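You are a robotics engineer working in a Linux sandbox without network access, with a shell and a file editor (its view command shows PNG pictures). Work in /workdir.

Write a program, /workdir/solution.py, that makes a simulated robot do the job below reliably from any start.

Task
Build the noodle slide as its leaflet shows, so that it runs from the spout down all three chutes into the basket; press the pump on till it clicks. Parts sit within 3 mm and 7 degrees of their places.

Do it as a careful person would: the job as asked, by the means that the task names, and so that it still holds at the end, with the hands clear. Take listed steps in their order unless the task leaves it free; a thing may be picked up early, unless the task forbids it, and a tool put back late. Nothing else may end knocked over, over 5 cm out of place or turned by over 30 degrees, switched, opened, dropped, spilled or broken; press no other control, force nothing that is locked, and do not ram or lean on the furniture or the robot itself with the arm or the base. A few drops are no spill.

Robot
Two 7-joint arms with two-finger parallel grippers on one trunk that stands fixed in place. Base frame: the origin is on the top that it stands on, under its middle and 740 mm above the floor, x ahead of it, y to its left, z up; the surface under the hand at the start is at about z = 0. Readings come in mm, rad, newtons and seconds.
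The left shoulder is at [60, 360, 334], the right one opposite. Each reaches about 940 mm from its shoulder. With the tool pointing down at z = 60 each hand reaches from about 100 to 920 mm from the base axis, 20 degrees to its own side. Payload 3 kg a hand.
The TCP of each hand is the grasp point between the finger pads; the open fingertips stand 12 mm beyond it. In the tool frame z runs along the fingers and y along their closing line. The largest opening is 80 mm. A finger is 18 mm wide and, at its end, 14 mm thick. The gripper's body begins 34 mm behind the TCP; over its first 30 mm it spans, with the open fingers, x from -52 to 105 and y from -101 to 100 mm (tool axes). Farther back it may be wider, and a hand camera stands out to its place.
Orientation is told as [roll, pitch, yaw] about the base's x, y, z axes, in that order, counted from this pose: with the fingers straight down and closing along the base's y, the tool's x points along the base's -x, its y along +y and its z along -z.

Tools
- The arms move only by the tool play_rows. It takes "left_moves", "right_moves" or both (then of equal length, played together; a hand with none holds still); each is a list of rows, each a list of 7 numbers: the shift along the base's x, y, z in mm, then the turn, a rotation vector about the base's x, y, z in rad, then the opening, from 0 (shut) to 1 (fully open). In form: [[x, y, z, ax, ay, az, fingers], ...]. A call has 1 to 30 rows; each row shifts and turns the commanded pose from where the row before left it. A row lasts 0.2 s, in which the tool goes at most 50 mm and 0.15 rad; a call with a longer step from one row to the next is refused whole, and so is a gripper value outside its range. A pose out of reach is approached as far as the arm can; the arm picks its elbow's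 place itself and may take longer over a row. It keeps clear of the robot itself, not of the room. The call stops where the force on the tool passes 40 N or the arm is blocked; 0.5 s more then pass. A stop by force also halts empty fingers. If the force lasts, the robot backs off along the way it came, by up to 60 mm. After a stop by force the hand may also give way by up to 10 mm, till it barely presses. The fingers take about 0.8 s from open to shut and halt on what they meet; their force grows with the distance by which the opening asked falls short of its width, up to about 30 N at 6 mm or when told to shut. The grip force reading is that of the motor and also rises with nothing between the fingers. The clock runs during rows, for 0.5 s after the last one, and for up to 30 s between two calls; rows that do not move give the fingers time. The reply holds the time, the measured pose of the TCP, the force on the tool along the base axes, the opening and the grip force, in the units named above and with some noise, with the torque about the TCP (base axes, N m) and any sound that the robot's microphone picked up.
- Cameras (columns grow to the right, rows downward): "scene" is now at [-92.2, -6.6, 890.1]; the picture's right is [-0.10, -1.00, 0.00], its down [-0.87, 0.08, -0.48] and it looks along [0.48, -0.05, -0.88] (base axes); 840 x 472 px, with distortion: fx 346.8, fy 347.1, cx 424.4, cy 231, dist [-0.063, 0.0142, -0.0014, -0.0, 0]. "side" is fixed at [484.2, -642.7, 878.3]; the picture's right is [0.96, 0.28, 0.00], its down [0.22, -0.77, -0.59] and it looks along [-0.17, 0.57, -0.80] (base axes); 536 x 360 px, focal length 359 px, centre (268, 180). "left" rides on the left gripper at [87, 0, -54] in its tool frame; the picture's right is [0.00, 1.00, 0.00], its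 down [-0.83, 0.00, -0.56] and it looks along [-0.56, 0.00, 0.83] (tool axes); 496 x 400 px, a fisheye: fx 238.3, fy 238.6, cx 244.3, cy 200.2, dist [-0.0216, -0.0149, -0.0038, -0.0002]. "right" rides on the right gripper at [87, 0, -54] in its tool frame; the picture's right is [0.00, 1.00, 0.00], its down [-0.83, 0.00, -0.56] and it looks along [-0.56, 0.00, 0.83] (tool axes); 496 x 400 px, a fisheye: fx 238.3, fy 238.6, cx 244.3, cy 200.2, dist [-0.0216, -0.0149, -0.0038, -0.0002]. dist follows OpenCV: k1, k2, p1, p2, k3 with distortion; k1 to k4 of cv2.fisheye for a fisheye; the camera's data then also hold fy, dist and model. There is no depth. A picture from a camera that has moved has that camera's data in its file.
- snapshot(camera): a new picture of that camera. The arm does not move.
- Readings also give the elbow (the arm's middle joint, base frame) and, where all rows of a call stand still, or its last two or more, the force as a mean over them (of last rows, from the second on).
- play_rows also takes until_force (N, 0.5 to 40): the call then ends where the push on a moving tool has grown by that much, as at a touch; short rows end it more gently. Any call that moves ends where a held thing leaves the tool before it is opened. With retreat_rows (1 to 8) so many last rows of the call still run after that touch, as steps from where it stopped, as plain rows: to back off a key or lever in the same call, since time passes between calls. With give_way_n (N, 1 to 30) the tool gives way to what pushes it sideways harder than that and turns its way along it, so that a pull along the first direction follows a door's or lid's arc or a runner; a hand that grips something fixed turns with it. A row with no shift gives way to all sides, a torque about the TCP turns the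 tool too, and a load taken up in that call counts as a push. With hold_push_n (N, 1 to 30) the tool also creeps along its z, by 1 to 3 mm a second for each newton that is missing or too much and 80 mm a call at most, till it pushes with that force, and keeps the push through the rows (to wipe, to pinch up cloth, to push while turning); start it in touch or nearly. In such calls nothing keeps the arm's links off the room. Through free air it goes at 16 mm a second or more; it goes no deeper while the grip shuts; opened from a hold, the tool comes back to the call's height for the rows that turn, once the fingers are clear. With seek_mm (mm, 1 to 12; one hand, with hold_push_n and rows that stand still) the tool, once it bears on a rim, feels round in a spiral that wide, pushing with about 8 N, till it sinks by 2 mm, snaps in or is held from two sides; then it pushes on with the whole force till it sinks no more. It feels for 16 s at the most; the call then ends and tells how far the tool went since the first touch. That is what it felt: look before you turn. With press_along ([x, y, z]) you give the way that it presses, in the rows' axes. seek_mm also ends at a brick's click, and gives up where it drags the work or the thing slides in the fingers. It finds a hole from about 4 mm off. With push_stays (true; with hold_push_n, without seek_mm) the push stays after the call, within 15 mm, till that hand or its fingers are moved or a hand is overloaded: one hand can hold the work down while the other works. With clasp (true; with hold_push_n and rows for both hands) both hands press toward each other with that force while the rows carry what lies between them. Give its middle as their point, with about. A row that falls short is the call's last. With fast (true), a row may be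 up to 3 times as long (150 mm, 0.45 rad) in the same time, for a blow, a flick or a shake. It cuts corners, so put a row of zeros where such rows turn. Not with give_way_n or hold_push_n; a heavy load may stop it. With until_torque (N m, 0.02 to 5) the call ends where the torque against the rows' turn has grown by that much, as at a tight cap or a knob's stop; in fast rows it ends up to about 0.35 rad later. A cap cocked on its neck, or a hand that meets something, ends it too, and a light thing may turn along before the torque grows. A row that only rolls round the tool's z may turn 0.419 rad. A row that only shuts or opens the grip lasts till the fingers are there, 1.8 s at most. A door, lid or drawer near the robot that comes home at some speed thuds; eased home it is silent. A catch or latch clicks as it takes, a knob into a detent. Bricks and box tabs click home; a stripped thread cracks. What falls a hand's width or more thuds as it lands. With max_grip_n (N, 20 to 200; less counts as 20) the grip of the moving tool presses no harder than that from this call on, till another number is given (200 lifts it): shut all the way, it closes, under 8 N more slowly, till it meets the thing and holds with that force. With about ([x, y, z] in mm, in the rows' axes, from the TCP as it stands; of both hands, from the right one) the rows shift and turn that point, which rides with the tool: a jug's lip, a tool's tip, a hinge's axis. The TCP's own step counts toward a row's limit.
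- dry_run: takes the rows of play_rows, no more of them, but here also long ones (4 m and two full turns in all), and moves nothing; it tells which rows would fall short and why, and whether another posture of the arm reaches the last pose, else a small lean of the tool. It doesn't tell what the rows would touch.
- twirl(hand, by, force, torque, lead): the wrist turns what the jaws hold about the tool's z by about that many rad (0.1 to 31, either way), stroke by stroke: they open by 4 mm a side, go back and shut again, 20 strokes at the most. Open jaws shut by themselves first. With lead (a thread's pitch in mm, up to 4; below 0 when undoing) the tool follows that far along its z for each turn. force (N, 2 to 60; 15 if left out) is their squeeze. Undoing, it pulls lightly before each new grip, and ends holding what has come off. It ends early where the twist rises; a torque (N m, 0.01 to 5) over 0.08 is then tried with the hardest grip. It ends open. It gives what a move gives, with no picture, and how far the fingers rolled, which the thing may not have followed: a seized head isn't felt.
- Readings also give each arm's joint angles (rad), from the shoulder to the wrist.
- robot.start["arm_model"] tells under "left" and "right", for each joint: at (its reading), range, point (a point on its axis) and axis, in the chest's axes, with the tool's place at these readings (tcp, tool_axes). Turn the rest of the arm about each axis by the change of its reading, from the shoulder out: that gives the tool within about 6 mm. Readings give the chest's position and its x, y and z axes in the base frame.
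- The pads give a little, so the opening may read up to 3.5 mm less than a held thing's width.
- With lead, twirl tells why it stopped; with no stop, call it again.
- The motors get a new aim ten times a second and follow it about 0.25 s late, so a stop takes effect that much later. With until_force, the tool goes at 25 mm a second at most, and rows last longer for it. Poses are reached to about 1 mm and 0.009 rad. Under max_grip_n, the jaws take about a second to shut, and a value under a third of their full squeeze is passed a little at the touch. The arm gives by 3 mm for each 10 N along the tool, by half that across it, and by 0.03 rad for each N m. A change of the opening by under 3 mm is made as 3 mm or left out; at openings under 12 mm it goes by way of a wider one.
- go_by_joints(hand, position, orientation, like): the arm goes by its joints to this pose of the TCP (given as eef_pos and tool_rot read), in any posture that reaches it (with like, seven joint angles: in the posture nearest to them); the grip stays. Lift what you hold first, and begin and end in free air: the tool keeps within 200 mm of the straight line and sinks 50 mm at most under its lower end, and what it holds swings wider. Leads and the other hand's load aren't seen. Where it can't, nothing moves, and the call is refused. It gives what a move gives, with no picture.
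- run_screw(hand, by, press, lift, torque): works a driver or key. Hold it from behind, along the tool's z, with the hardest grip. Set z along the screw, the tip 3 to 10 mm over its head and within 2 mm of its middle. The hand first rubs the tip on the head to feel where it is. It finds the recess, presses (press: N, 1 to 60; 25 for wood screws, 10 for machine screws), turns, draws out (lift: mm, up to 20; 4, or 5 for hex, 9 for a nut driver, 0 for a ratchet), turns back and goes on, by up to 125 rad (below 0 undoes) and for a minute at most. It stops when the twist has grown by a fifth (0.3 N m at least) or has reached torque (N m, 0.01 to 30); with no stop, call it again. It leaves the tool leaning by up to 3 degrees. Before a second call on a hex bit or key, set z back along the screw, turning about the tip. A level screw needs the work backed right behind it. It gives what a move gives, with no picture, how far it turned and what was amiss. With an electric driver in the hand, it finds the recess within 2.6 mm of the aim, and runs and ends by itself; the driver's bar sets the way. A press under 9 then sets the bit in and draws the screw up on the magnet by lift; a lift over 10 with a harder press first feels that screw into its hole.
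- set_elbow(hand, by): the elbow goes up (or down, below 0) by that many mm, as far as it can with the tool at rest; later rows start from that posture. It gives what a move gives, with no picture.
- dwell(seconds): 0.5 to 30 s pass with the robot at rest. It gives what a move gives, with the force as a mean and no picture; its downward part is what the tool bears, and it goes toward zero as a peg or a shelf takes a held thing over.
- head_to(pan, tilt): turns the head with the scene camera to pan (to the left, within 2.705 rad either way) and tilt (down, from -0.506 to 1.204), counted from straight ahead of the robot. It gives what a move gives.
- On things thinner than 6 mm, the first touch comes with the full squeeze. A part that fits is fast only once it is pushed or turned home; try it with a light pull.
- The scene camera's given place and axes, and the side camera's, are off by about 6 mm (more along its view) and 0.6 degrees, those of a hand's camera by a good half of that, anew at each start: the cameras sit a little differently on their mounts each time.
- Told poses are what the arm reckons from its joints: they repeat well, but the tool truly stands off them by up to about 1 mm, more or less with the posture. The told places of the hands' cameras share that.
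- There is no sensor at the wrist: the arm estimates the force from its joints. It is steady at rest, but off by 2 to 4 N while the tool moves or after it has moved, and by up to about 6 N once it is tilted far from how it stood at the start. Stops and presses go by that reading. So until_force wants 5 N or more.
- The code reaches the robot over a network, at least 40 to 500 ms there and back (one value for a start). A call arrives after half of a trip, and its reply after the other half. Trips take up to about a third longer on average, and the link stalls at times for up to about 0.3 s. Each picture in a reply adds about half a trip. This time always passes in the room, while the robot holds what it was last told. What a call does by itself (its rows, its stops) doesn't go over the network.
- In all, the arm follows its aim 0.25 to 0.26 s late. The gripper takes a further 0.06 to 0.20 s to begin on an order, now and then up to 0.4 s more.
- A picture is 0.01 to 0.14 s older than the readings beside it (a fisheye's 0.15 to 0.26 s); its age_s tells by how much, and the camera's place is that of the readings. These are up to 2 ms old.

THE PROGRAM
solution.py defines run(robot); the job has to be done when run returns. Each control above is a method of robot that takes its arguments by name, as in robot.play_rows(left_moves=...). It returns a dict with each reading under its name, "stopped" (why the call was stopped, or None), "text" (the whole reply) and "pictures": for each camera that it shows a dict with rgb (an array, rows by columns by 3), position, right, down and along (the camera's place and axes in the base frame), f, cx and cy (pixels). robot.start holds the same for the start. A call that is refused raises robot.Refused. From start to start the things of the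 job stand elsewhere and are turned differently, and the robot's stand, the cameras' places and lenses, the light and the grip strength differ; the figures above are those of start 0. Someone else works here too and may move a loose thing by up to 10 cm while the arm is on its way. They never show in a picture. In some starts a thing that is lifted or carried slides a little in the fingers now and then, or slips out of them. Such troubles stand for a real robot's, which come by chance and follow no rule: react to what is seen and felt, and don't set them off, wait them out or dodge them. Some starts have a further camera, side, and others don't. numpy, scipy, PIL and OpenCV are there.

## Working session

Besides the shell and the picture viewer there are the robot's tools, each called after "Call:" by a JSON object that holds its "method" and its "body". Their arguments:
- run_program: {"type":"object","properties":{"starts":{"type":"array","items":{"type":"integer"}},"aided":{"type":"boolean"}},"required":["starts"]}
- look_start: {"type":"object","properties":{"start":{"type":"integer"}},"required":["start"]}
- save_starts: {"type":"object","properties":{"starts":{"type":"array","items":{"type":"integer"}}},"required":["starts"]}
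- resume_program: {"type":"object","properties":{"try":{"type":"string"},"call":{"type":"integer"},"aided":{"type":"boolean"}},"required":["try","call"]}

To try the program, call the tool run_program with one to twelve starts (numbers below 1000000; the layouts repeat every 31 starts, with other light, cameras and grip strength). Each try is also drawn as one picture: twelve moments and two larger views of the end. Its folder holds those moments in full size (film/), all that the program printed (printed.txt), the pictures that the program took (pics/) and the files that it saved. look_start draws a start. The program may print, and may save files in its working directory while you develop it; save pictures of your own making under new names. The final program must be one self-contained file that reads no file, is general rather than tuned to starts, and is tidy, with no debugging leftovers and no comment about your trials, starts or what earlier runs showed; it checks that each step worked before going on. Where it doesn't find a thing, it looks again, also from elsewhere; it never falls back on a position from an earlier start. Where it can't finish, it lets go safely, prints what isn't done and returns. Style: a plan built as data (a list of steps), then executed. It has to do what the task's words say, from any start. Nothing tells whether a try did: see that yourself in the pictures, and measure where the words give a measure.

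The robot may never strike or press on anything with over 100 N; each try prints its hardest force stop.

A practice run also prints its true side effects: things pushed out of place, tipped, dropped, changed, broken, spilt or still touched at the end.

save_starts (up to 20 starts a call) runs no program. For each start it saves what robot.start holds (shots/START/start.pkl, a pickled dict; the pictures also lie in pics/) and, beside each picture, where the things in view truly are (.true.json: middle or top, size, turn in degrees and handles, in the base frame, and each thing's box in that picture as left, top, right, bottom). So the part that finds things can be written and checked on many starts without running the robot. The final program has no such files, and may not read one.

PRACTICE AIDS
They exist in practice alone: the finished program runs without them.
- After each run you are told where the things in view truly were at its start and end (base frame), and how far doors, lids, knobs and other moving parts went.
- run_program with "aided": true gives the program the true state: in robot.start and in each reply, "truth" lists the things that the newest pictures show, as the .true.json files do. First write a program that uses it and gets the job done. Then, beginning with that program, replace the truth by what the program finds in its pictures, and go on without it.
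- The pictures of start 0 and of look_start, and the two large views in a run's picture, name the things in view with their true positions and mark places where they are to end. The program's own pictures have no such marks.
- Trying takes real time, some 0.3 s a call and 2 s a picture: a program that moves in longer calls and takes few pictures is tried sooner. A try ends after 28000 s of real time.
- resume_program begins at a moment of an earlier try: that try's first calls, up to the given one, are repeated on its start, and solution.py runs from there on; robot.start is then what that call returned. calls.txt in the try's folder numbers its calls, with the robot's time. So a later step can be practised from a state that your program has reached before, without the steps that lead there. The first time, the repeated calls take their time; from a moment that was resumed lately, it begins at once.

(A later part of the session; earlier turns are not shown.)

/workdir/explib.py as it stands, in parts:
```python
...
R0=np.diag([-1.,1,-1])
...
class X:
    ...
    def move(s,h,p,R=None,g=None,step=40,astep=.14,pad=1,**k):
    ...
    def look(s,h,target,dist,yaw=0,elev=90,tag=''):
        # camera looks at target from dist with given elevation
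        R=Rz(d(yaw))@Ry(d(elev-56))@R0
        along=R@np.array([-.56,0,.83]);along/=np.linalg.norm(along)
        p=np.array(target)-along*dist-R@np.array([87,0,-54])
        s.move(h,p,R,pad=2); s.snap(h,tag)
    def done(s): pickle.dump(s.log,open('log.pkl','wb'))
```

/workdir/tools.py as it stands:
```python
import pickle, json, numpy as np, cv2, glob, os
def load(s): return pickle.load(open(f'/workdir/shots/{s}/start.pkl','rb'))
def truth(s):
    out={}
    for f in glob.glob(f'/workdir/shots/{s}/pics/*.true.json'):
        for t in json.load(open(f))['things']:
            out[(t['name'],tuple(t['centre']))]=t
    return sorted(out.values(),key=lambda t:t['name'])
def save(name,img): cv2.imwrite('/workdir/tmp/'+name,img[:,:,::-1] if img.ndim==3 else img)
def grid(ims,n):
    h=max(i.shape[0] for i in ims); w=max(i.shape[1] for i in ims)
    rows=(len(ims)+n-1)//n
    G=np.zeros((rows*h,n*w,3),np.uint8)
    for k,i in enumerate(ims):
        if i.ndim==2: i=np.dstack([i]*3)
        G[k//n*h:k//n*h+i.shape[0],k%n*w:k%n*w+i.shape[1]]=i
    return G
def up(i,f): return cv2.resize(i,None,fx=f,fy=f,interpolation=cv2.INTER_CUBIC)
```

Call:
{"method": "run_program", "body": {"starts": [0], "aided": true}}

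```text
start 0: the program ran to its end; ended at 36 s after 28 calls; force stops 0; side effects: none; picture: runs/003_start0/film.png
truly, at the start (base frame, mm): noodle slide basin middle [367.0, -2.0, 25.0], turned -85.0 degrees; bamboo joint middle [414.0, -419.0, 36.0], turned -106.0 degrees; bamboo chute middle [559.0, 322.0, 17.0], turned 73.0 degrees; bamboo joint middle [274.0, -307.0, 36.0], turned 21.0 degrees; bamboo joint middle [183.0, -354.0, 28.0], turned 161.0 degrees; bamboo chute middle [364.0, 299.0, 32.0], turned -85.0 degrees; bamboo joint middle [464.0, -335.0, 36.0], turned -18.0 degrees; bamboo joint middle [163.0, -421.0, 15.0], turned 101.0 degrees; bamboo joint middle [356.0, -342.0, 36.0], turned -159.0 degrees; bamboo chute middle [445.0, 293.0, 32.0], turned -83.0 degrees; noodle basket middle [477.0, -216.0, 33.0], turned -14.0 degrees; spring onion dish middle [368.0, -280.0, 25.0], turned 90.0 degrees; riser pipe middle [465.0, -405.0, 85.0], turned -90.0 degrees; water spout middle [384.0, 432.0, 27.0], turned 4.0 degrees; water pump middle [328.0, -416.0, 28.0], turned 172.0 degrees; bamboo joint board middle [355.0, -315.0, 11.0], turned -90.0 degrees
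truly, at the end (base frame, mm): noodle slide basin middle [367.0, -2.0, 25.0], turned -85.0 degrees; bamboo joint middle [414.0, -419.0, 36.0], turned -106.0 degrees; bamboo chute middle [559.0, 322.0, 17.0], turned 73.0 degrees; bamboo joint middle [274.0, -307.0, 36.0], turned 21.0 degrees; bamboo joint middle [183.0, -354.0, 28.0], turned 161.0 degrees; bamboo chute middle [364.0, 299.0, 32.0], turned -85.0 degrees; bamboo joint middle [464.0, -335.0, 36.0], turned -18.0 degrees; bamboo joint middle [163.0, -421.0, 15.0], turned 101.0 degrees; bamboo joint middle [356.0, -342.0, 36.0], turned -159.0 degrees; bamboo chute middle [445.0, 293.0, 32.0], turned -83.0 degrees; noodle basket middle [477.0, -216.0, 33.0], turned -14.0 degrees; spring onion dish middle [368.0, -280.0, 25.0], turned 90.0 degrees; riser pipe middle [465.0, -405.0, 85.0], turned -90.0 degrees; water spout middle [384.0, 432.0, 27.0], turned 4.0 degrees; water pump middle [328.0, -416.0, 28.0], turned 172.0 degrees; chute board middle [362.0, 328.0, 11.0], turned -85.0 degrees
0.002]
left_wrist_force: [-0.7, -1.8, -1.3]
left_wrist_torque: [0.06, 0.03, 0.09]
left_grip_width: 80.1
left_gripper_force: 0.1
left_joint angles: [0.089, -0.487, -0.178, 2.559, -0.094, 1.065, -0.023]
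left_elbow: [-15.0, 381.1, 651.1]
right_eef_pos: [427.2, -301.4, 251.7]
right_tool_rot: [0.0, 0.0, 0.002]
right_wrist_force: [-1.6, -0.1, 0.2]
right_wrist_torque: [0.0, -0.15, -0.03]
right_grip_width: 80.1
right_gripper_force: 0.1
right_joint angles: [0.079, -0.429, 0.082, 2.735, 0.045, 0.834, 0.122]
right_elbow: [3.1, -358.0, 656.2]
left joints allow a turn about the tool's z of: [4.363, -3.142]
chest position: [-0.0, 0.1, 334.2]
chest axes: [[1.0, 0.0001, 0.0], [-0.0001, 1.0, 0.0], [0.0, 0.0, 1.0]]
head pan, tilt: [-0.096, 1.068]
dict_keys(['stopped', 'text', 'time', 'left_eef_pos', 'left_tool_rot', 'left_wrist_force', 'left_wrist_torque', 'left_grip_width', 'left_gripper_force', 'left_joint angles', 'left_elbow', 'right_eef_pos', 'right_tool_rot', 'right_wrist_force', 'right_wrist_torque', 'right_grip_width', 'right_gripper_force', 'right_joint angles', 'right_elbow', "left joints allow a turn about the tool's z of", 'chest position', 'chest axes', 'head pan, tilt', 'truth', 'pictures'])
right t 4.6 to [ 420 -200  330] err [-0.3 -0.2  0.8] 0.002 F [-0.1, -0.2, 0.0] w 80.1 []
right t 7.0 to [ 647.2 -130.   312.1] err [ 0.6 -0.5 -0.8] 0.006 F [-0.2, -0.8, 0.3] w 80.1 []
right t 9.0 to [647.2 -40.  312.1] err [-0.1  0.4  1.1] 0.005 F [-0.3, 0.3, 0.5] w 80.1 []
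right t 11.2 to [647.2  50.  312.1] err [-0.5  0.1 -0.7] 0.007 F [0.0, -0.2, 0.4] w 80.1 []
right t 13.3 to [647.2 140.  312.1] err [-0.2 -0.4 -0.5] 0.004 F [-0.2, 0.2, 0.5] w 80.1 []
right t 16.4 to [ 597.2 -130.   242.1] err [0.2 0.  0.1] 0.003 F [0.0, 1.3, 0.9] w 80.1 []
right t 18.5 to [597.2 -40.  242.1] err [-0.2  0.5  0.3] 0.003 F [-0.2, 0.5, 0.8] w 80.1 []
right t 20.7 to [597.2  50.  242.1] err [ 0.5  0.1 -0.1] 0.007 F [0.4, 0.0, 0.7] w 80.1 []
right t 22.8 to [597.2 140.  242.1] err [-0.6 -0.3 -0.4] 0.006 F [0.3, -0.2, -0.6] w 80.1 []
right t 25.9 to [ 547.2 -130.   172.1] err [ 0.1 -0.1  0.1] 0.007 F [-0.5, 0.2, -0.2] w 80.1 []
right t 28.1 to [547.2 -40.  172.1] err [-0.3  0.3  0.9] 0.008 F [-0.6, -0.8, 0.4] w 80.1 []
right t 30.1 to [547.2  50.  172.1] err [ 0.7 -0.1 -0.5] 0.003 F [-0.5, 0.0, 0.8] w 80.1 []
right t 32.3 to [547.2 140.  172.1] err [-0.1 -0.2  0.2] 0.003 F [0.0, 0.8, 0.3] w 80.1 []
right t 35.6 to [ 420 -200  330] err [-0.3  0.4  0.7] 0.004 F [0.0, -1.2, 0.0] w 80.1 []
taken
```

```bash
cd /workdir; ls runs/003_start0 runs/003_start0/pics | head -40; head -c 1500 runs/003_start0/printed.txt; python3 -c "
from tools import *
L=pickle.load(open('runs/003_start0/log.pkl','rb'))
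ims=[l['pic']['rgb'][::-1,::-1] for l in L[:12]]
save('a.png',grid([ims[i] for i in (3,2,1,0,7,6,5,4,11,10,9,8)],4))
"
```

```text
runs/003_start0:
calls.txt
film
film.png
log.pkl
pics
printed.txt
solution.py

runs/003_start0/pics:
000_left.json
000_left.png
000_right.json
000_right.png
000_scene.json
000_scene.png
000_side.json
000_side.png
005_right.json
005_right.png
007_right.json
007_right.png
009_right.json
009_right.png
012_right.json
012_right.png
014_right.json
014_right.png
017_right.json
017_right.png
019_right.json
019_right.png
021_right.json
021_right.png
024_right.json
024_right.png
026_right.json
026_right.png
028_right.json
028_right.png
[{'name': 'noodle slide basin', 'centre': [367.0, -2.0, 25.0], 'size': [270.0, 220.0, 50.0], 'yaw': -85.0, 'tilt': 0, 'foot_top_z': [0.0, 50.0]}, {'name': 'bamboo joint', 'centre': [414.0, -419.0, 36.0], 'size': [30.0, 30.0, 56.0], 'yaw': -106.0, 'tilt': 0, 'foot_top_z': [8.0, 64.0]}, {'name': 'bamboo chute', 'centre': [559.0, 322.0, 17.0], 'size': [176.0, 40.0, 49.0], 'yaw': 73.0, 'tilt': 80, 'foot_top_z': [-8.0, 42.0]}, {'name': 'bamboo joint', 'centre': [274.0, -307.0, 36.0], 'size': [30.0, 30.0, 56.0], 'yaw': 21.0, 'tilt': 0, 'foot_top_z': [8.0, 64.0]}, {'name': 'bamboo joint', 'centre': [183.0, -354.0, 28.0], 'size': [30.0, 30.0, 56.0], 'yaw': 161.0, 'tilt': 0, 'foot_top_z': [0.0, 56.0]}, {'name': 'bamboo chute', 'centre': [364.0, 299.0, 32.0], 'size': [176.0, 40.0, 49.0], 'yaw': -85.0, 'tilt': 0, 'foot_top_z': [8.0, 57.0]}, {'name': 'bamboo joint', 'centre': [464.0, -335.0, 36.0], 'size': [30.0, 30.0, 56.0], 'yaw': -18.0, 'tilt': 0, 'foot_top_z': [8.0, 64.0]}, {'name': 'bamboo joint', 'centre': [163.0, -421.0, 15.0], 'size': [30.0, 30.0, 56.0], 'yaw': 101.0, 'tilt': 90, 'foot_top_z': [-3.0, 32.0]}, {'name': 'bamboo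 joint', 'centre': [356.0, -342.0, 36.0], 'size': [30.0, 30.0, 56.0], 'yaw': -159.0, 'tilt': 0, 'foot_top_z': [8.0, 64.0]}, {'name': 'bamboo chute', 'centre': [445.0, 293.0, 32.0], 'size': [176.0, 40.0, 49.0], 'yaw': -83.0, 'tilt': 0, 'foot_top_z': [8.0, 57.0]}, {'name': 'noodle basket', 'centre': [477.0, -216.0, 33.0], 'size': [82.0, 82.0, 50.0], 'yaw': -14.0
```

View /workdir/tmp/a.png

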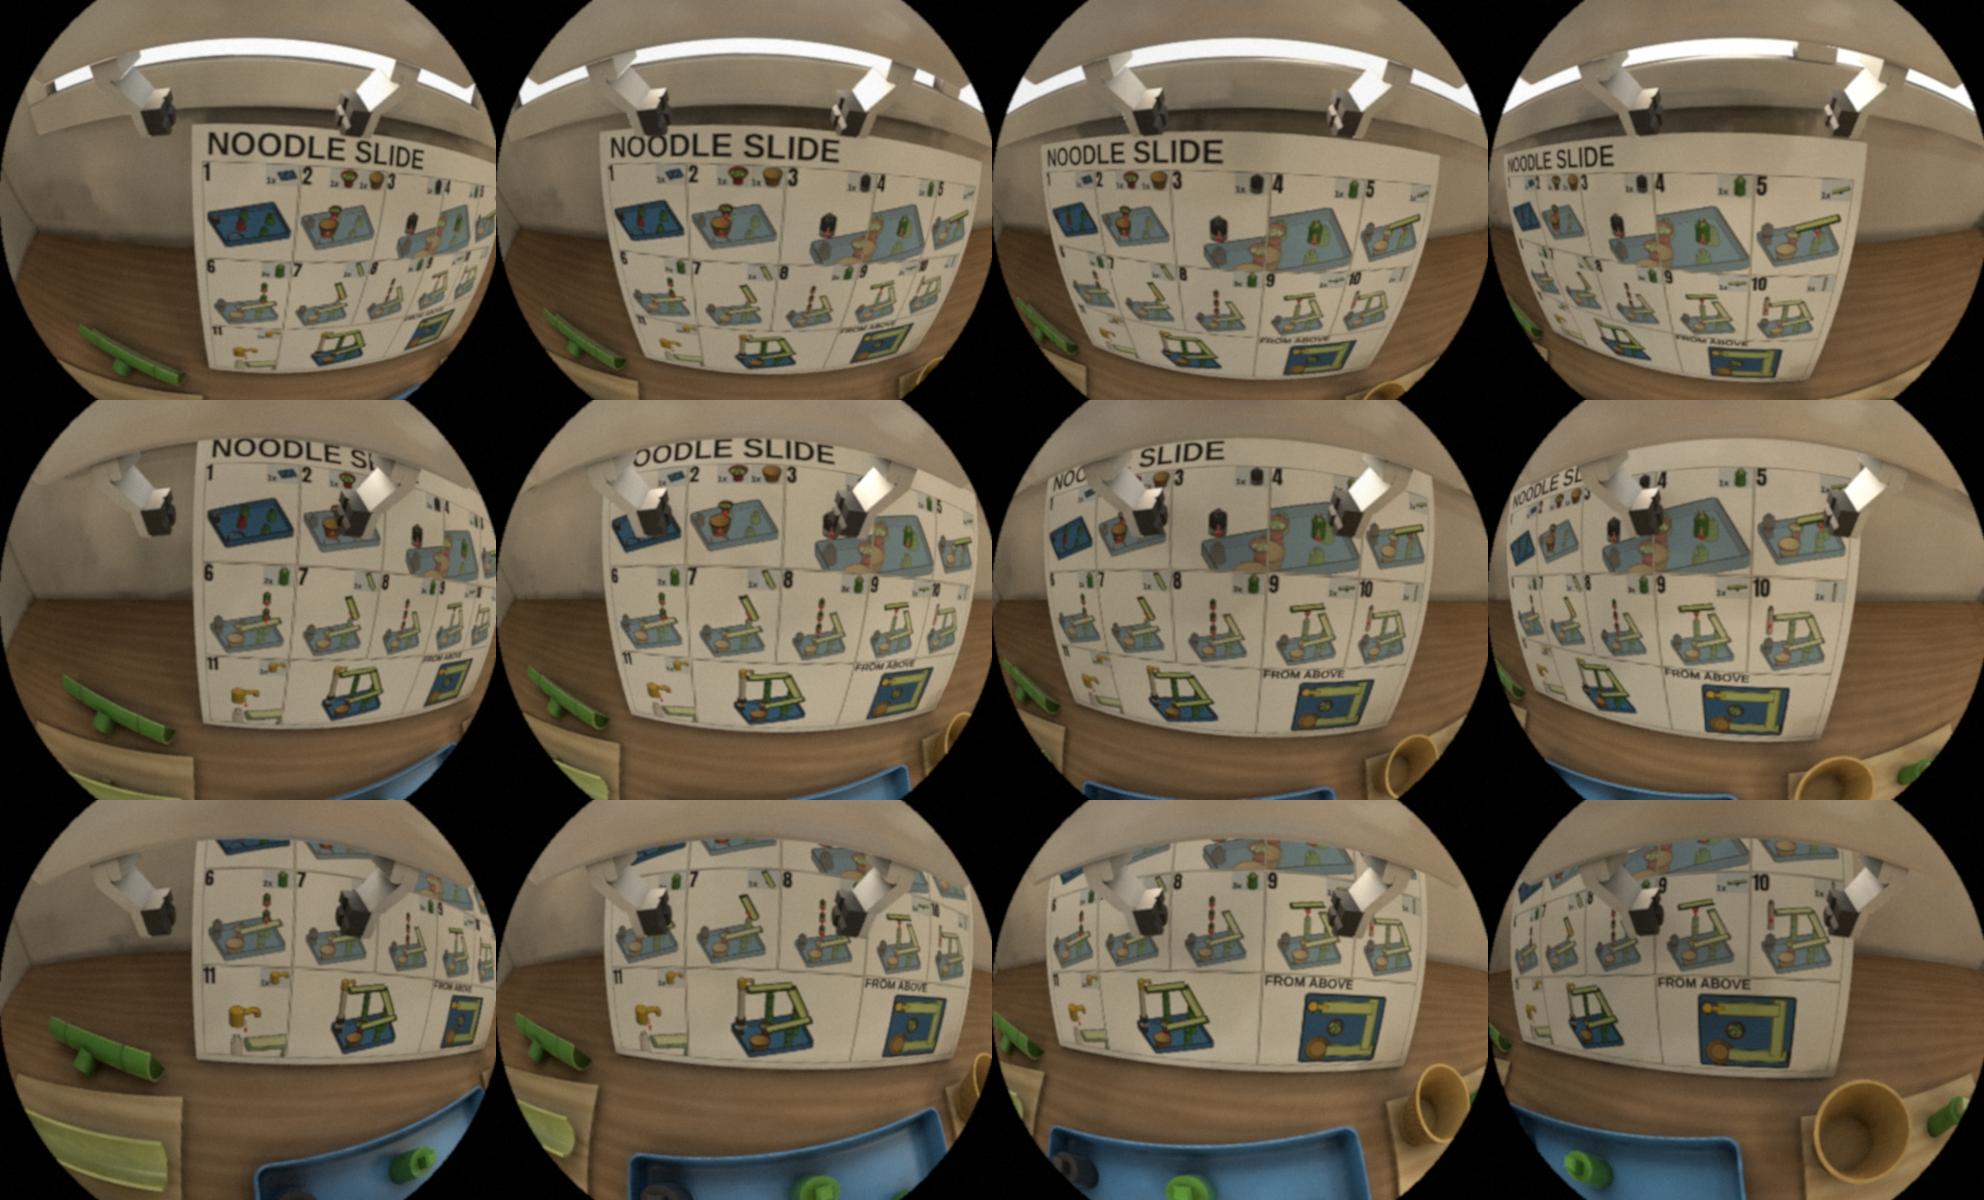

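View /workdir/runs/003_start0/film.png

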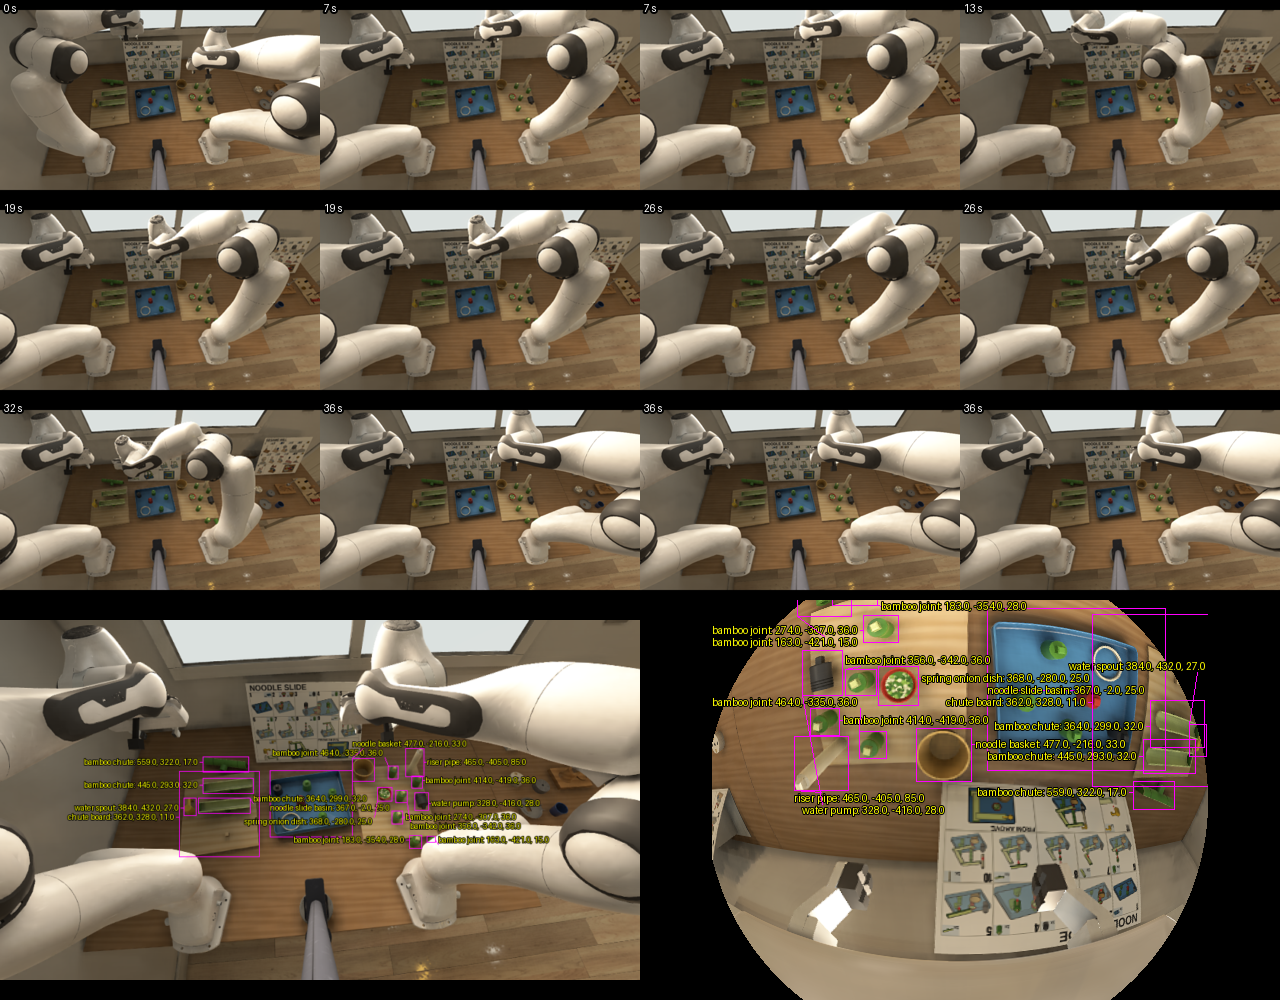

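```bash
cd /workdir; cat > exp1.py <<'E'
def run(robot):
    x=X(robot)
    x.move('left',[450,450,330],R0)
    x.move('right',[420,-200,330],R0)
    for z,xx in((185,672),(115,622),(45,572)):
        for y in (-150,-70,10,90,170):
            x.look('right',[xx,y,z+8],150,0,48,'leaf')
    x.move('right',[420,0,250],R0)
    for t in ([367,-2,20],):
        x.look('right',t,260,0,90,'basin')
    for t in ([440,100,30],[360,35,30],[440,-5,30],[380,-80,30],[295,-40,30],[300,65,10]):
        x.look('right',t,150,0,90,'basin')
        x.look('right',t,170,0,56,'basin')
    x.move('right',[370,-100,250],R0)
    for t in ([477,-216,40],[368,-280,35],[274,-307,45],[328,-416,35]):
        x.look('right',t,190,0,90,'parts')
        x.look('right',t,200,0,50,'parts')
    x.move('right',[420,-250,330],R0)
    x.look('right',[465,-405,160],150,0,90,'riser')
    x.look('right',[465,-405,140],170,0,40,'riser')
    x.move('right',[420,-250,330],R0)
    for t in ([364,299,35],[559,322,20],[384,432,30]):
        x.look('left',t,150,0,90,'lparts')
        x.look('left',t,160,0,45,'lparts')
        x.look('left',t,160,-60,45,'lparts')
    x.done()
E
cat explib.py exp1.py > solution.py
```

```text
(no output)
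```

Call:
{"method": "run_program", "body": {"starts": [0], "aided": true}}

```text
start 0: the program ran to its end; ended at 139 s after 100 calls; force stops 0; side effects: none; picture: runs/004_start0/film.png
truly, at the start (base frame, mm): noodle slide basin middle [367.0, -2.0, 25.0], turned -85.0 degrees; bamboo joint middle [414.0, -419.0, 36.0], turned -106.0 degrees; bamboo chute middle [559.0, 322.0, 17.0], turned 73.0 degrees; bamboo joint middle [274.0, -307.0, 36.0], turned 21.0 degrees; bamboo joint middle [183.0, -354.0, 28.0], turned 161.0 degrees; bamboo chute middle [364.0, 299.0, 32.0], turned -85.0 degrees; bamboo joint middle [464.0, -335.0, 36.0], turned -18.0 degrees; bamboo joint middle [163.0, -421.0, 15.0], turned 101.0 degrees; bamboo joint middle [356.0, -342.0, 36.0], turned -159.0 degrees; bamboo chute middle [445.0, 293.0, 32.0], turned -83.0 degrees; noodle basket middle [477.0, -216.0, 33.0], turned -14.0 degrees; spring onion dish middle [368.0, -280.0, 25.0], turned 90.0 degrees; riser pipe middle [465.0, -405.0, 85.0], turned -90.0 degrees; water spout middle [384.0, 432.0, 27.0], turned 4.0 degrees; water pump middle [328.0, -416.0, 28.0], turned 172.0 degrees; bamboo joint board middle [355.0, -315.0, 11.0], turned -90.0 degrees
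truly, at the end (base frame, mm): noodle slide basin middle [367.0, -2.0, 25.0], turned -85.0 degrees; bamboo joint middle [414.0, -419.0, 36.0], turned -106.0 degrees; bamboo chute middle [559.0, 322.0, 17.0], turned 73.0 degrees; bamboo joint middle [274.0, -307.0, 36.0], turned 21.0 degrees; bamboo joint middle [183.0, -354.0, 28.0], turned 161.0 degrees; bamboo chute middle [364.0, 299.0, 32.0], turned -85.0 degrees; bamboo joint middle [464.0, -335.0, 36.0], turned -18.0 degrees; bamboo joint middle [163.0, -421.0, 15.0], turned 101.0 degrees; bamboo joint middle [356.0, -342.0, 36.0], turned -159.0 degrees; bamboo chute middle [445.0, 293.0, 32.0], turned -83.0 degrees; noodle basket middle [477.0, -216.0, 33.0], turned -14.0 degrees; spring onion dish middle [368.0, -280.0, 25.0], turned 90.0 degrees; riser pipe middle [465.0, -405.0, 85.0], turned -90.0 degrees; water spout middle [384.0, 432.0, 27.0], turned 4.0 degrees; water pump middle [328.0, -416.0, 28.0], turned 172.0 degrees; chute board middle [362.0, 328.0, 11.0], turned -85.0 degrees
9 F [-0.4, 1.3, 0.0] w 80.1 []
right t 69.8 to [286.9 -40.  116.9] err [ 0.2 -0.1 -0.2] 0.006 F [-0.2, 0.4, 0.7] w 80.1 []
right t 72.4 to [341.9  65.   66.6] err [-0.2  0.   0.1] 0.003 F [0.2, 0.6, -0.2] w 80.1 []
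right t 74.9 to [291.9  65.   96.9] err [0.2 0.8 0.2] 0.006 F [1.0, -0.4, 0.0] w 80.1 []
right t 77.4 to [ 370 -100  250] err [-0.3 -0.8 -0.3] 0.005 F [-0.6, 0.2, -0.6] w 80.1 []
right t 79.8 to [ 518.9 -216.   136.6] err [ 0.1  0.2 -0.4] 0.003 F [-1.3, 0.4, 0.5] w 80.1 []
right t 82.3 to [ 440.6 -216.   148.6] err [0.2 0.4 0.6] 0.006 F [0.0, -0.6, 0.4] w 80.1 []
right t 84.9 to [ 409.9 -280.   131.6] err [-0.4  0.1  0.2] 0.004 F [-1.3, 1.5, 0.5] w 80.1 []
right t 89.3 to [ 331.6 -280.   143.6] err [ 0.  -0.2 -0.4] 0.006 F [-1.5, 0.1, 0.2] w 80.1 []
right t 92.2 to [ 315.9 -307.   141.6] err [ 0.6 -0.1  0.6] 0.006 F [-0.5, 1.2, 0.1] w 80.1 []
right t 94.0 to [ 237.6 -307.   153.6] err [35.1 -0.4 -6. ] 0.313 F [-1.3, -0.1, -0.3] w 80.1 []
right t 95.3 to [ 369.9 -416.   131.6] err [-94.5 105.9  15.9] 0.372 F [-0.6, -0.5, 0.6] w 80.1 []
right t 96.7 to [ 291.6 -416.   143.6] err [-15.7 102.7   3.7] 0.318 F [-0.7, 0.9, 0.2] w 80.1 []
right t 99.4 to [ 420 -250  330] err [ 0.7 -0.1  0.1] 0.006 F [-0.5, -0.4, 0.7] w 80.1 []
right t 101.8 to [ 506.9 -405.   216.6] err [-0.  -0.4 -0.3] 0.005 F [0.0, 0.7, 0.1] w 80.1 []
right t 104.8 to [ 433.3 -405.   221.3] err [-0.2  0.3  0.5] 0.004 F [0.1, -0.8, 0.0] w 80.1 []
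right t 107.1 to [ 420 -250  330] err [ 0.4  0.  -0.2] 0.007 F [-1.1, 0.1, 0.4] w 80.1 []
left t 109.8 to [405.9 299.   91.6] err [ 0.1 -0.3  0.1] 0.003 F [-0.8, 0.9, -0.7] w 80.1 []
left t 115.3 to [346.6 299.  111.7] err [-0.7  0.8 -0.1] 0.002 F [1.0, -0.8, -0.5] w 80.1 []
left t 118.4 to [355.3 314.1 111.7] err [ 0.8 -0.2 -0.1] 0.004 F [-0.7, -1.5, -2.9] w 80.1 []
STOP stopped in row 12 (left hand): the arm was blocked (hand on something outside); the commanded pose is now the measured one
left t 123.1 to [600.9 322.   76.6] err [-20.9  -2.    1.2] 0.025 F [2.2, 0.7, 1.3] w 80.1 []
left t 125.9 to [541.6 322.   96.7] err [ 0.2 -0.5  0.5] 0.004 F [-1.3, -1.8, -2.0] w 80.1 []
left t 129.0 to [550.3 337.1  96.7] err [ 0.1  0.2 -0.5] 0.003 F [-2.7, -0.2, -0.2] w 80.1 []
left t 132.6 to [425.9 432.   86.6] err [ 0.3  0.9 -0.5] 0.004 F [0.6, -1.7, 1.7] w 80.1 []
left t 135.3 to [366.6 432.  106.7] err [ 0.4  0.  -0.5] 0.003 F [-1.1, 0.2, -1.0] w 80.1 []
left t 138.4 to [375.3 447.1 106.7] err [ 0.2 -0.1  0.9] 0.001 F [-0.2, -0.8, -1.8] w 80.1 []
```

```bash
cd /workdir; python3 -c "
from tools import *
L=pickle.load(open(sorted(glob.glob('runs/*'))[-1]+'/log.pkl','rb'))
ims=[l['pic']['rgb'][::-1,::-1] for l in L]
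save('a.png',grid([up(ims[i][100:330,130:370],1.6) for i in (4,3,2,1,0,9,8,7,6,5,14,13,12,11,10)],5))
save('b.png',grid([ims[i] for i in range(15,28)],4))
"
```

```text
(no output)
```

View /workdir/tmp/a.png

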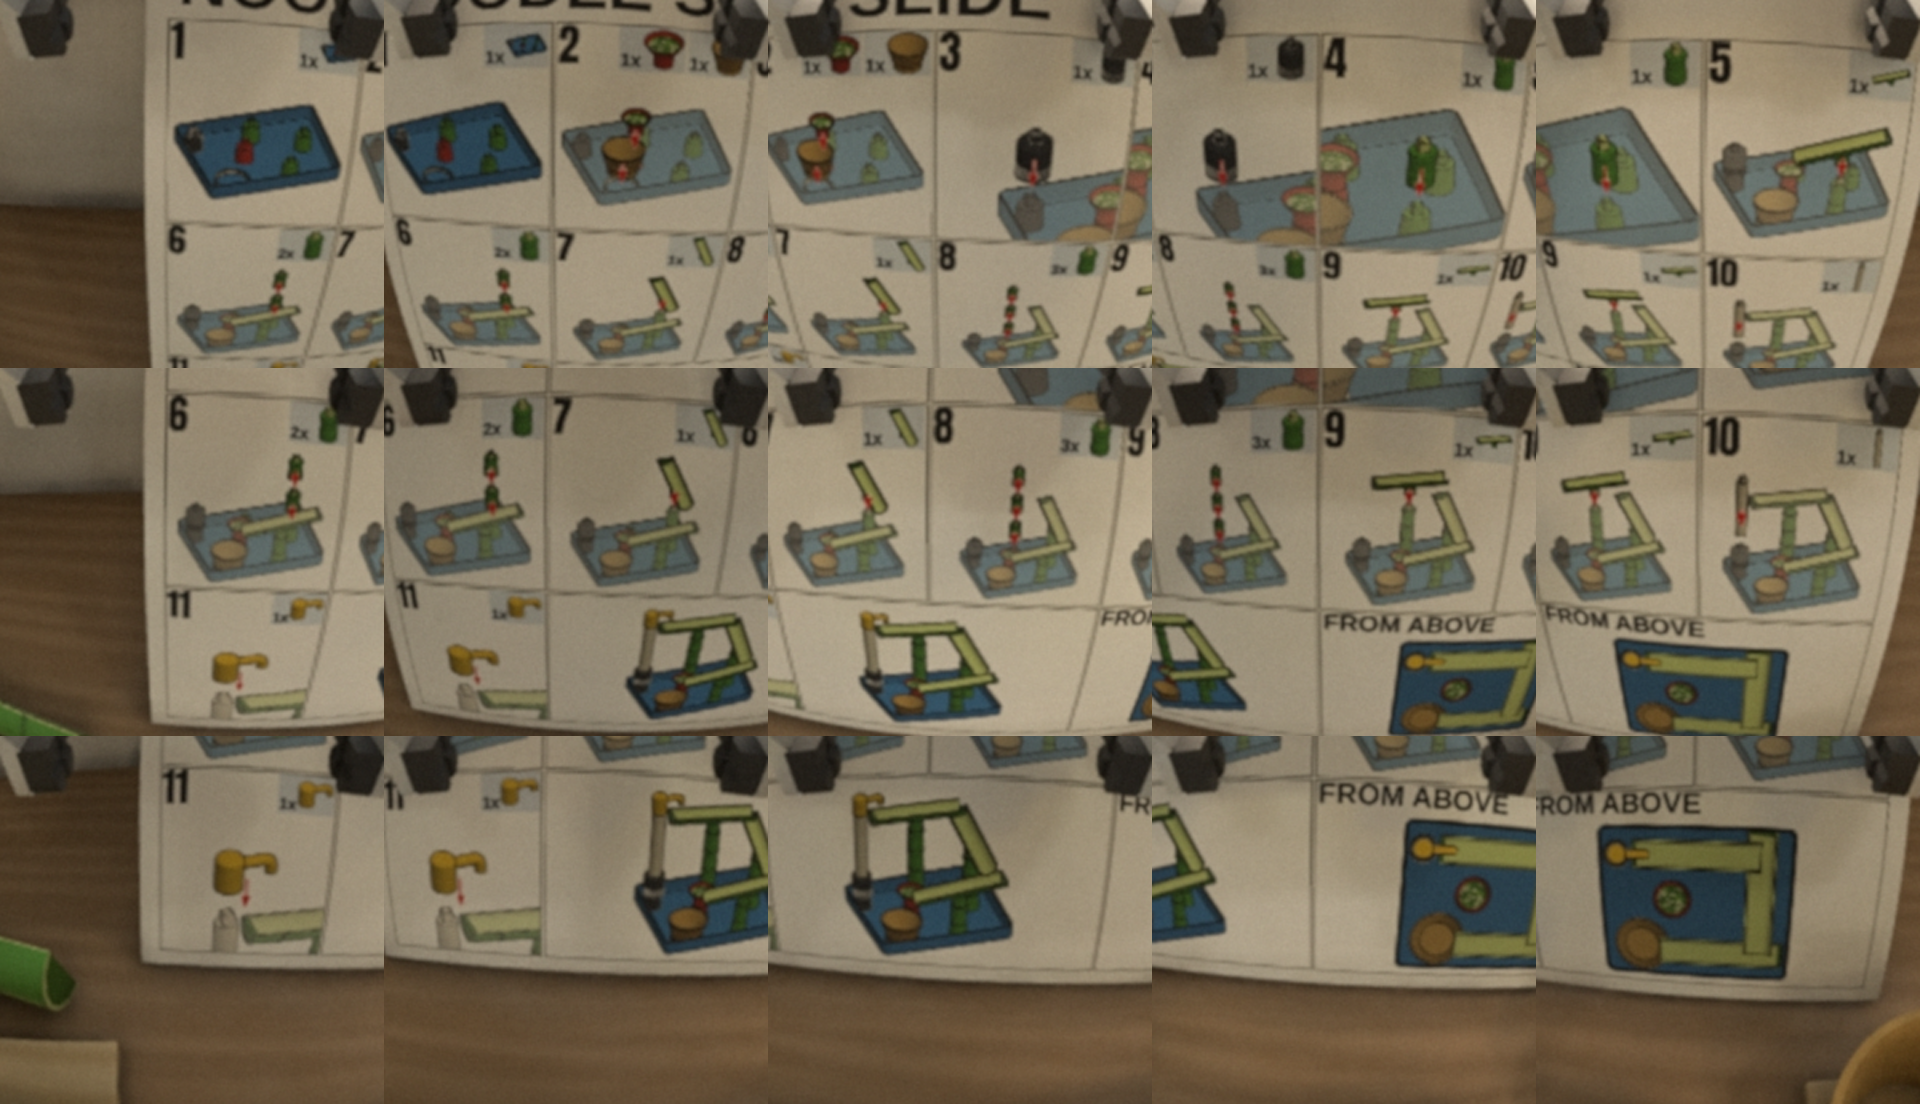

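```bash
cd /workdir; python3 -c "
from tools import *
L=pickle.load(open(sorted(glob.glob('runs/*'))[-1]+'/log.pkl','rb'))
ims=[l['pic']['rgb'][::-1,::-1] for l in L]
save('b.png',grid([up(ims[i][100:300,150:350],2.4) for i in range(16,28)],4))
save('c.png',grid([up(ims[i][100:300,150:350],2.4) for i in (28,29,30,31,32,36,37)]+[ims[15]],4))
save('d.png',grid([up(ims[i][100:300,100:400],2) for i in range(38,47)],3))
"
```

```text
(no output)
```

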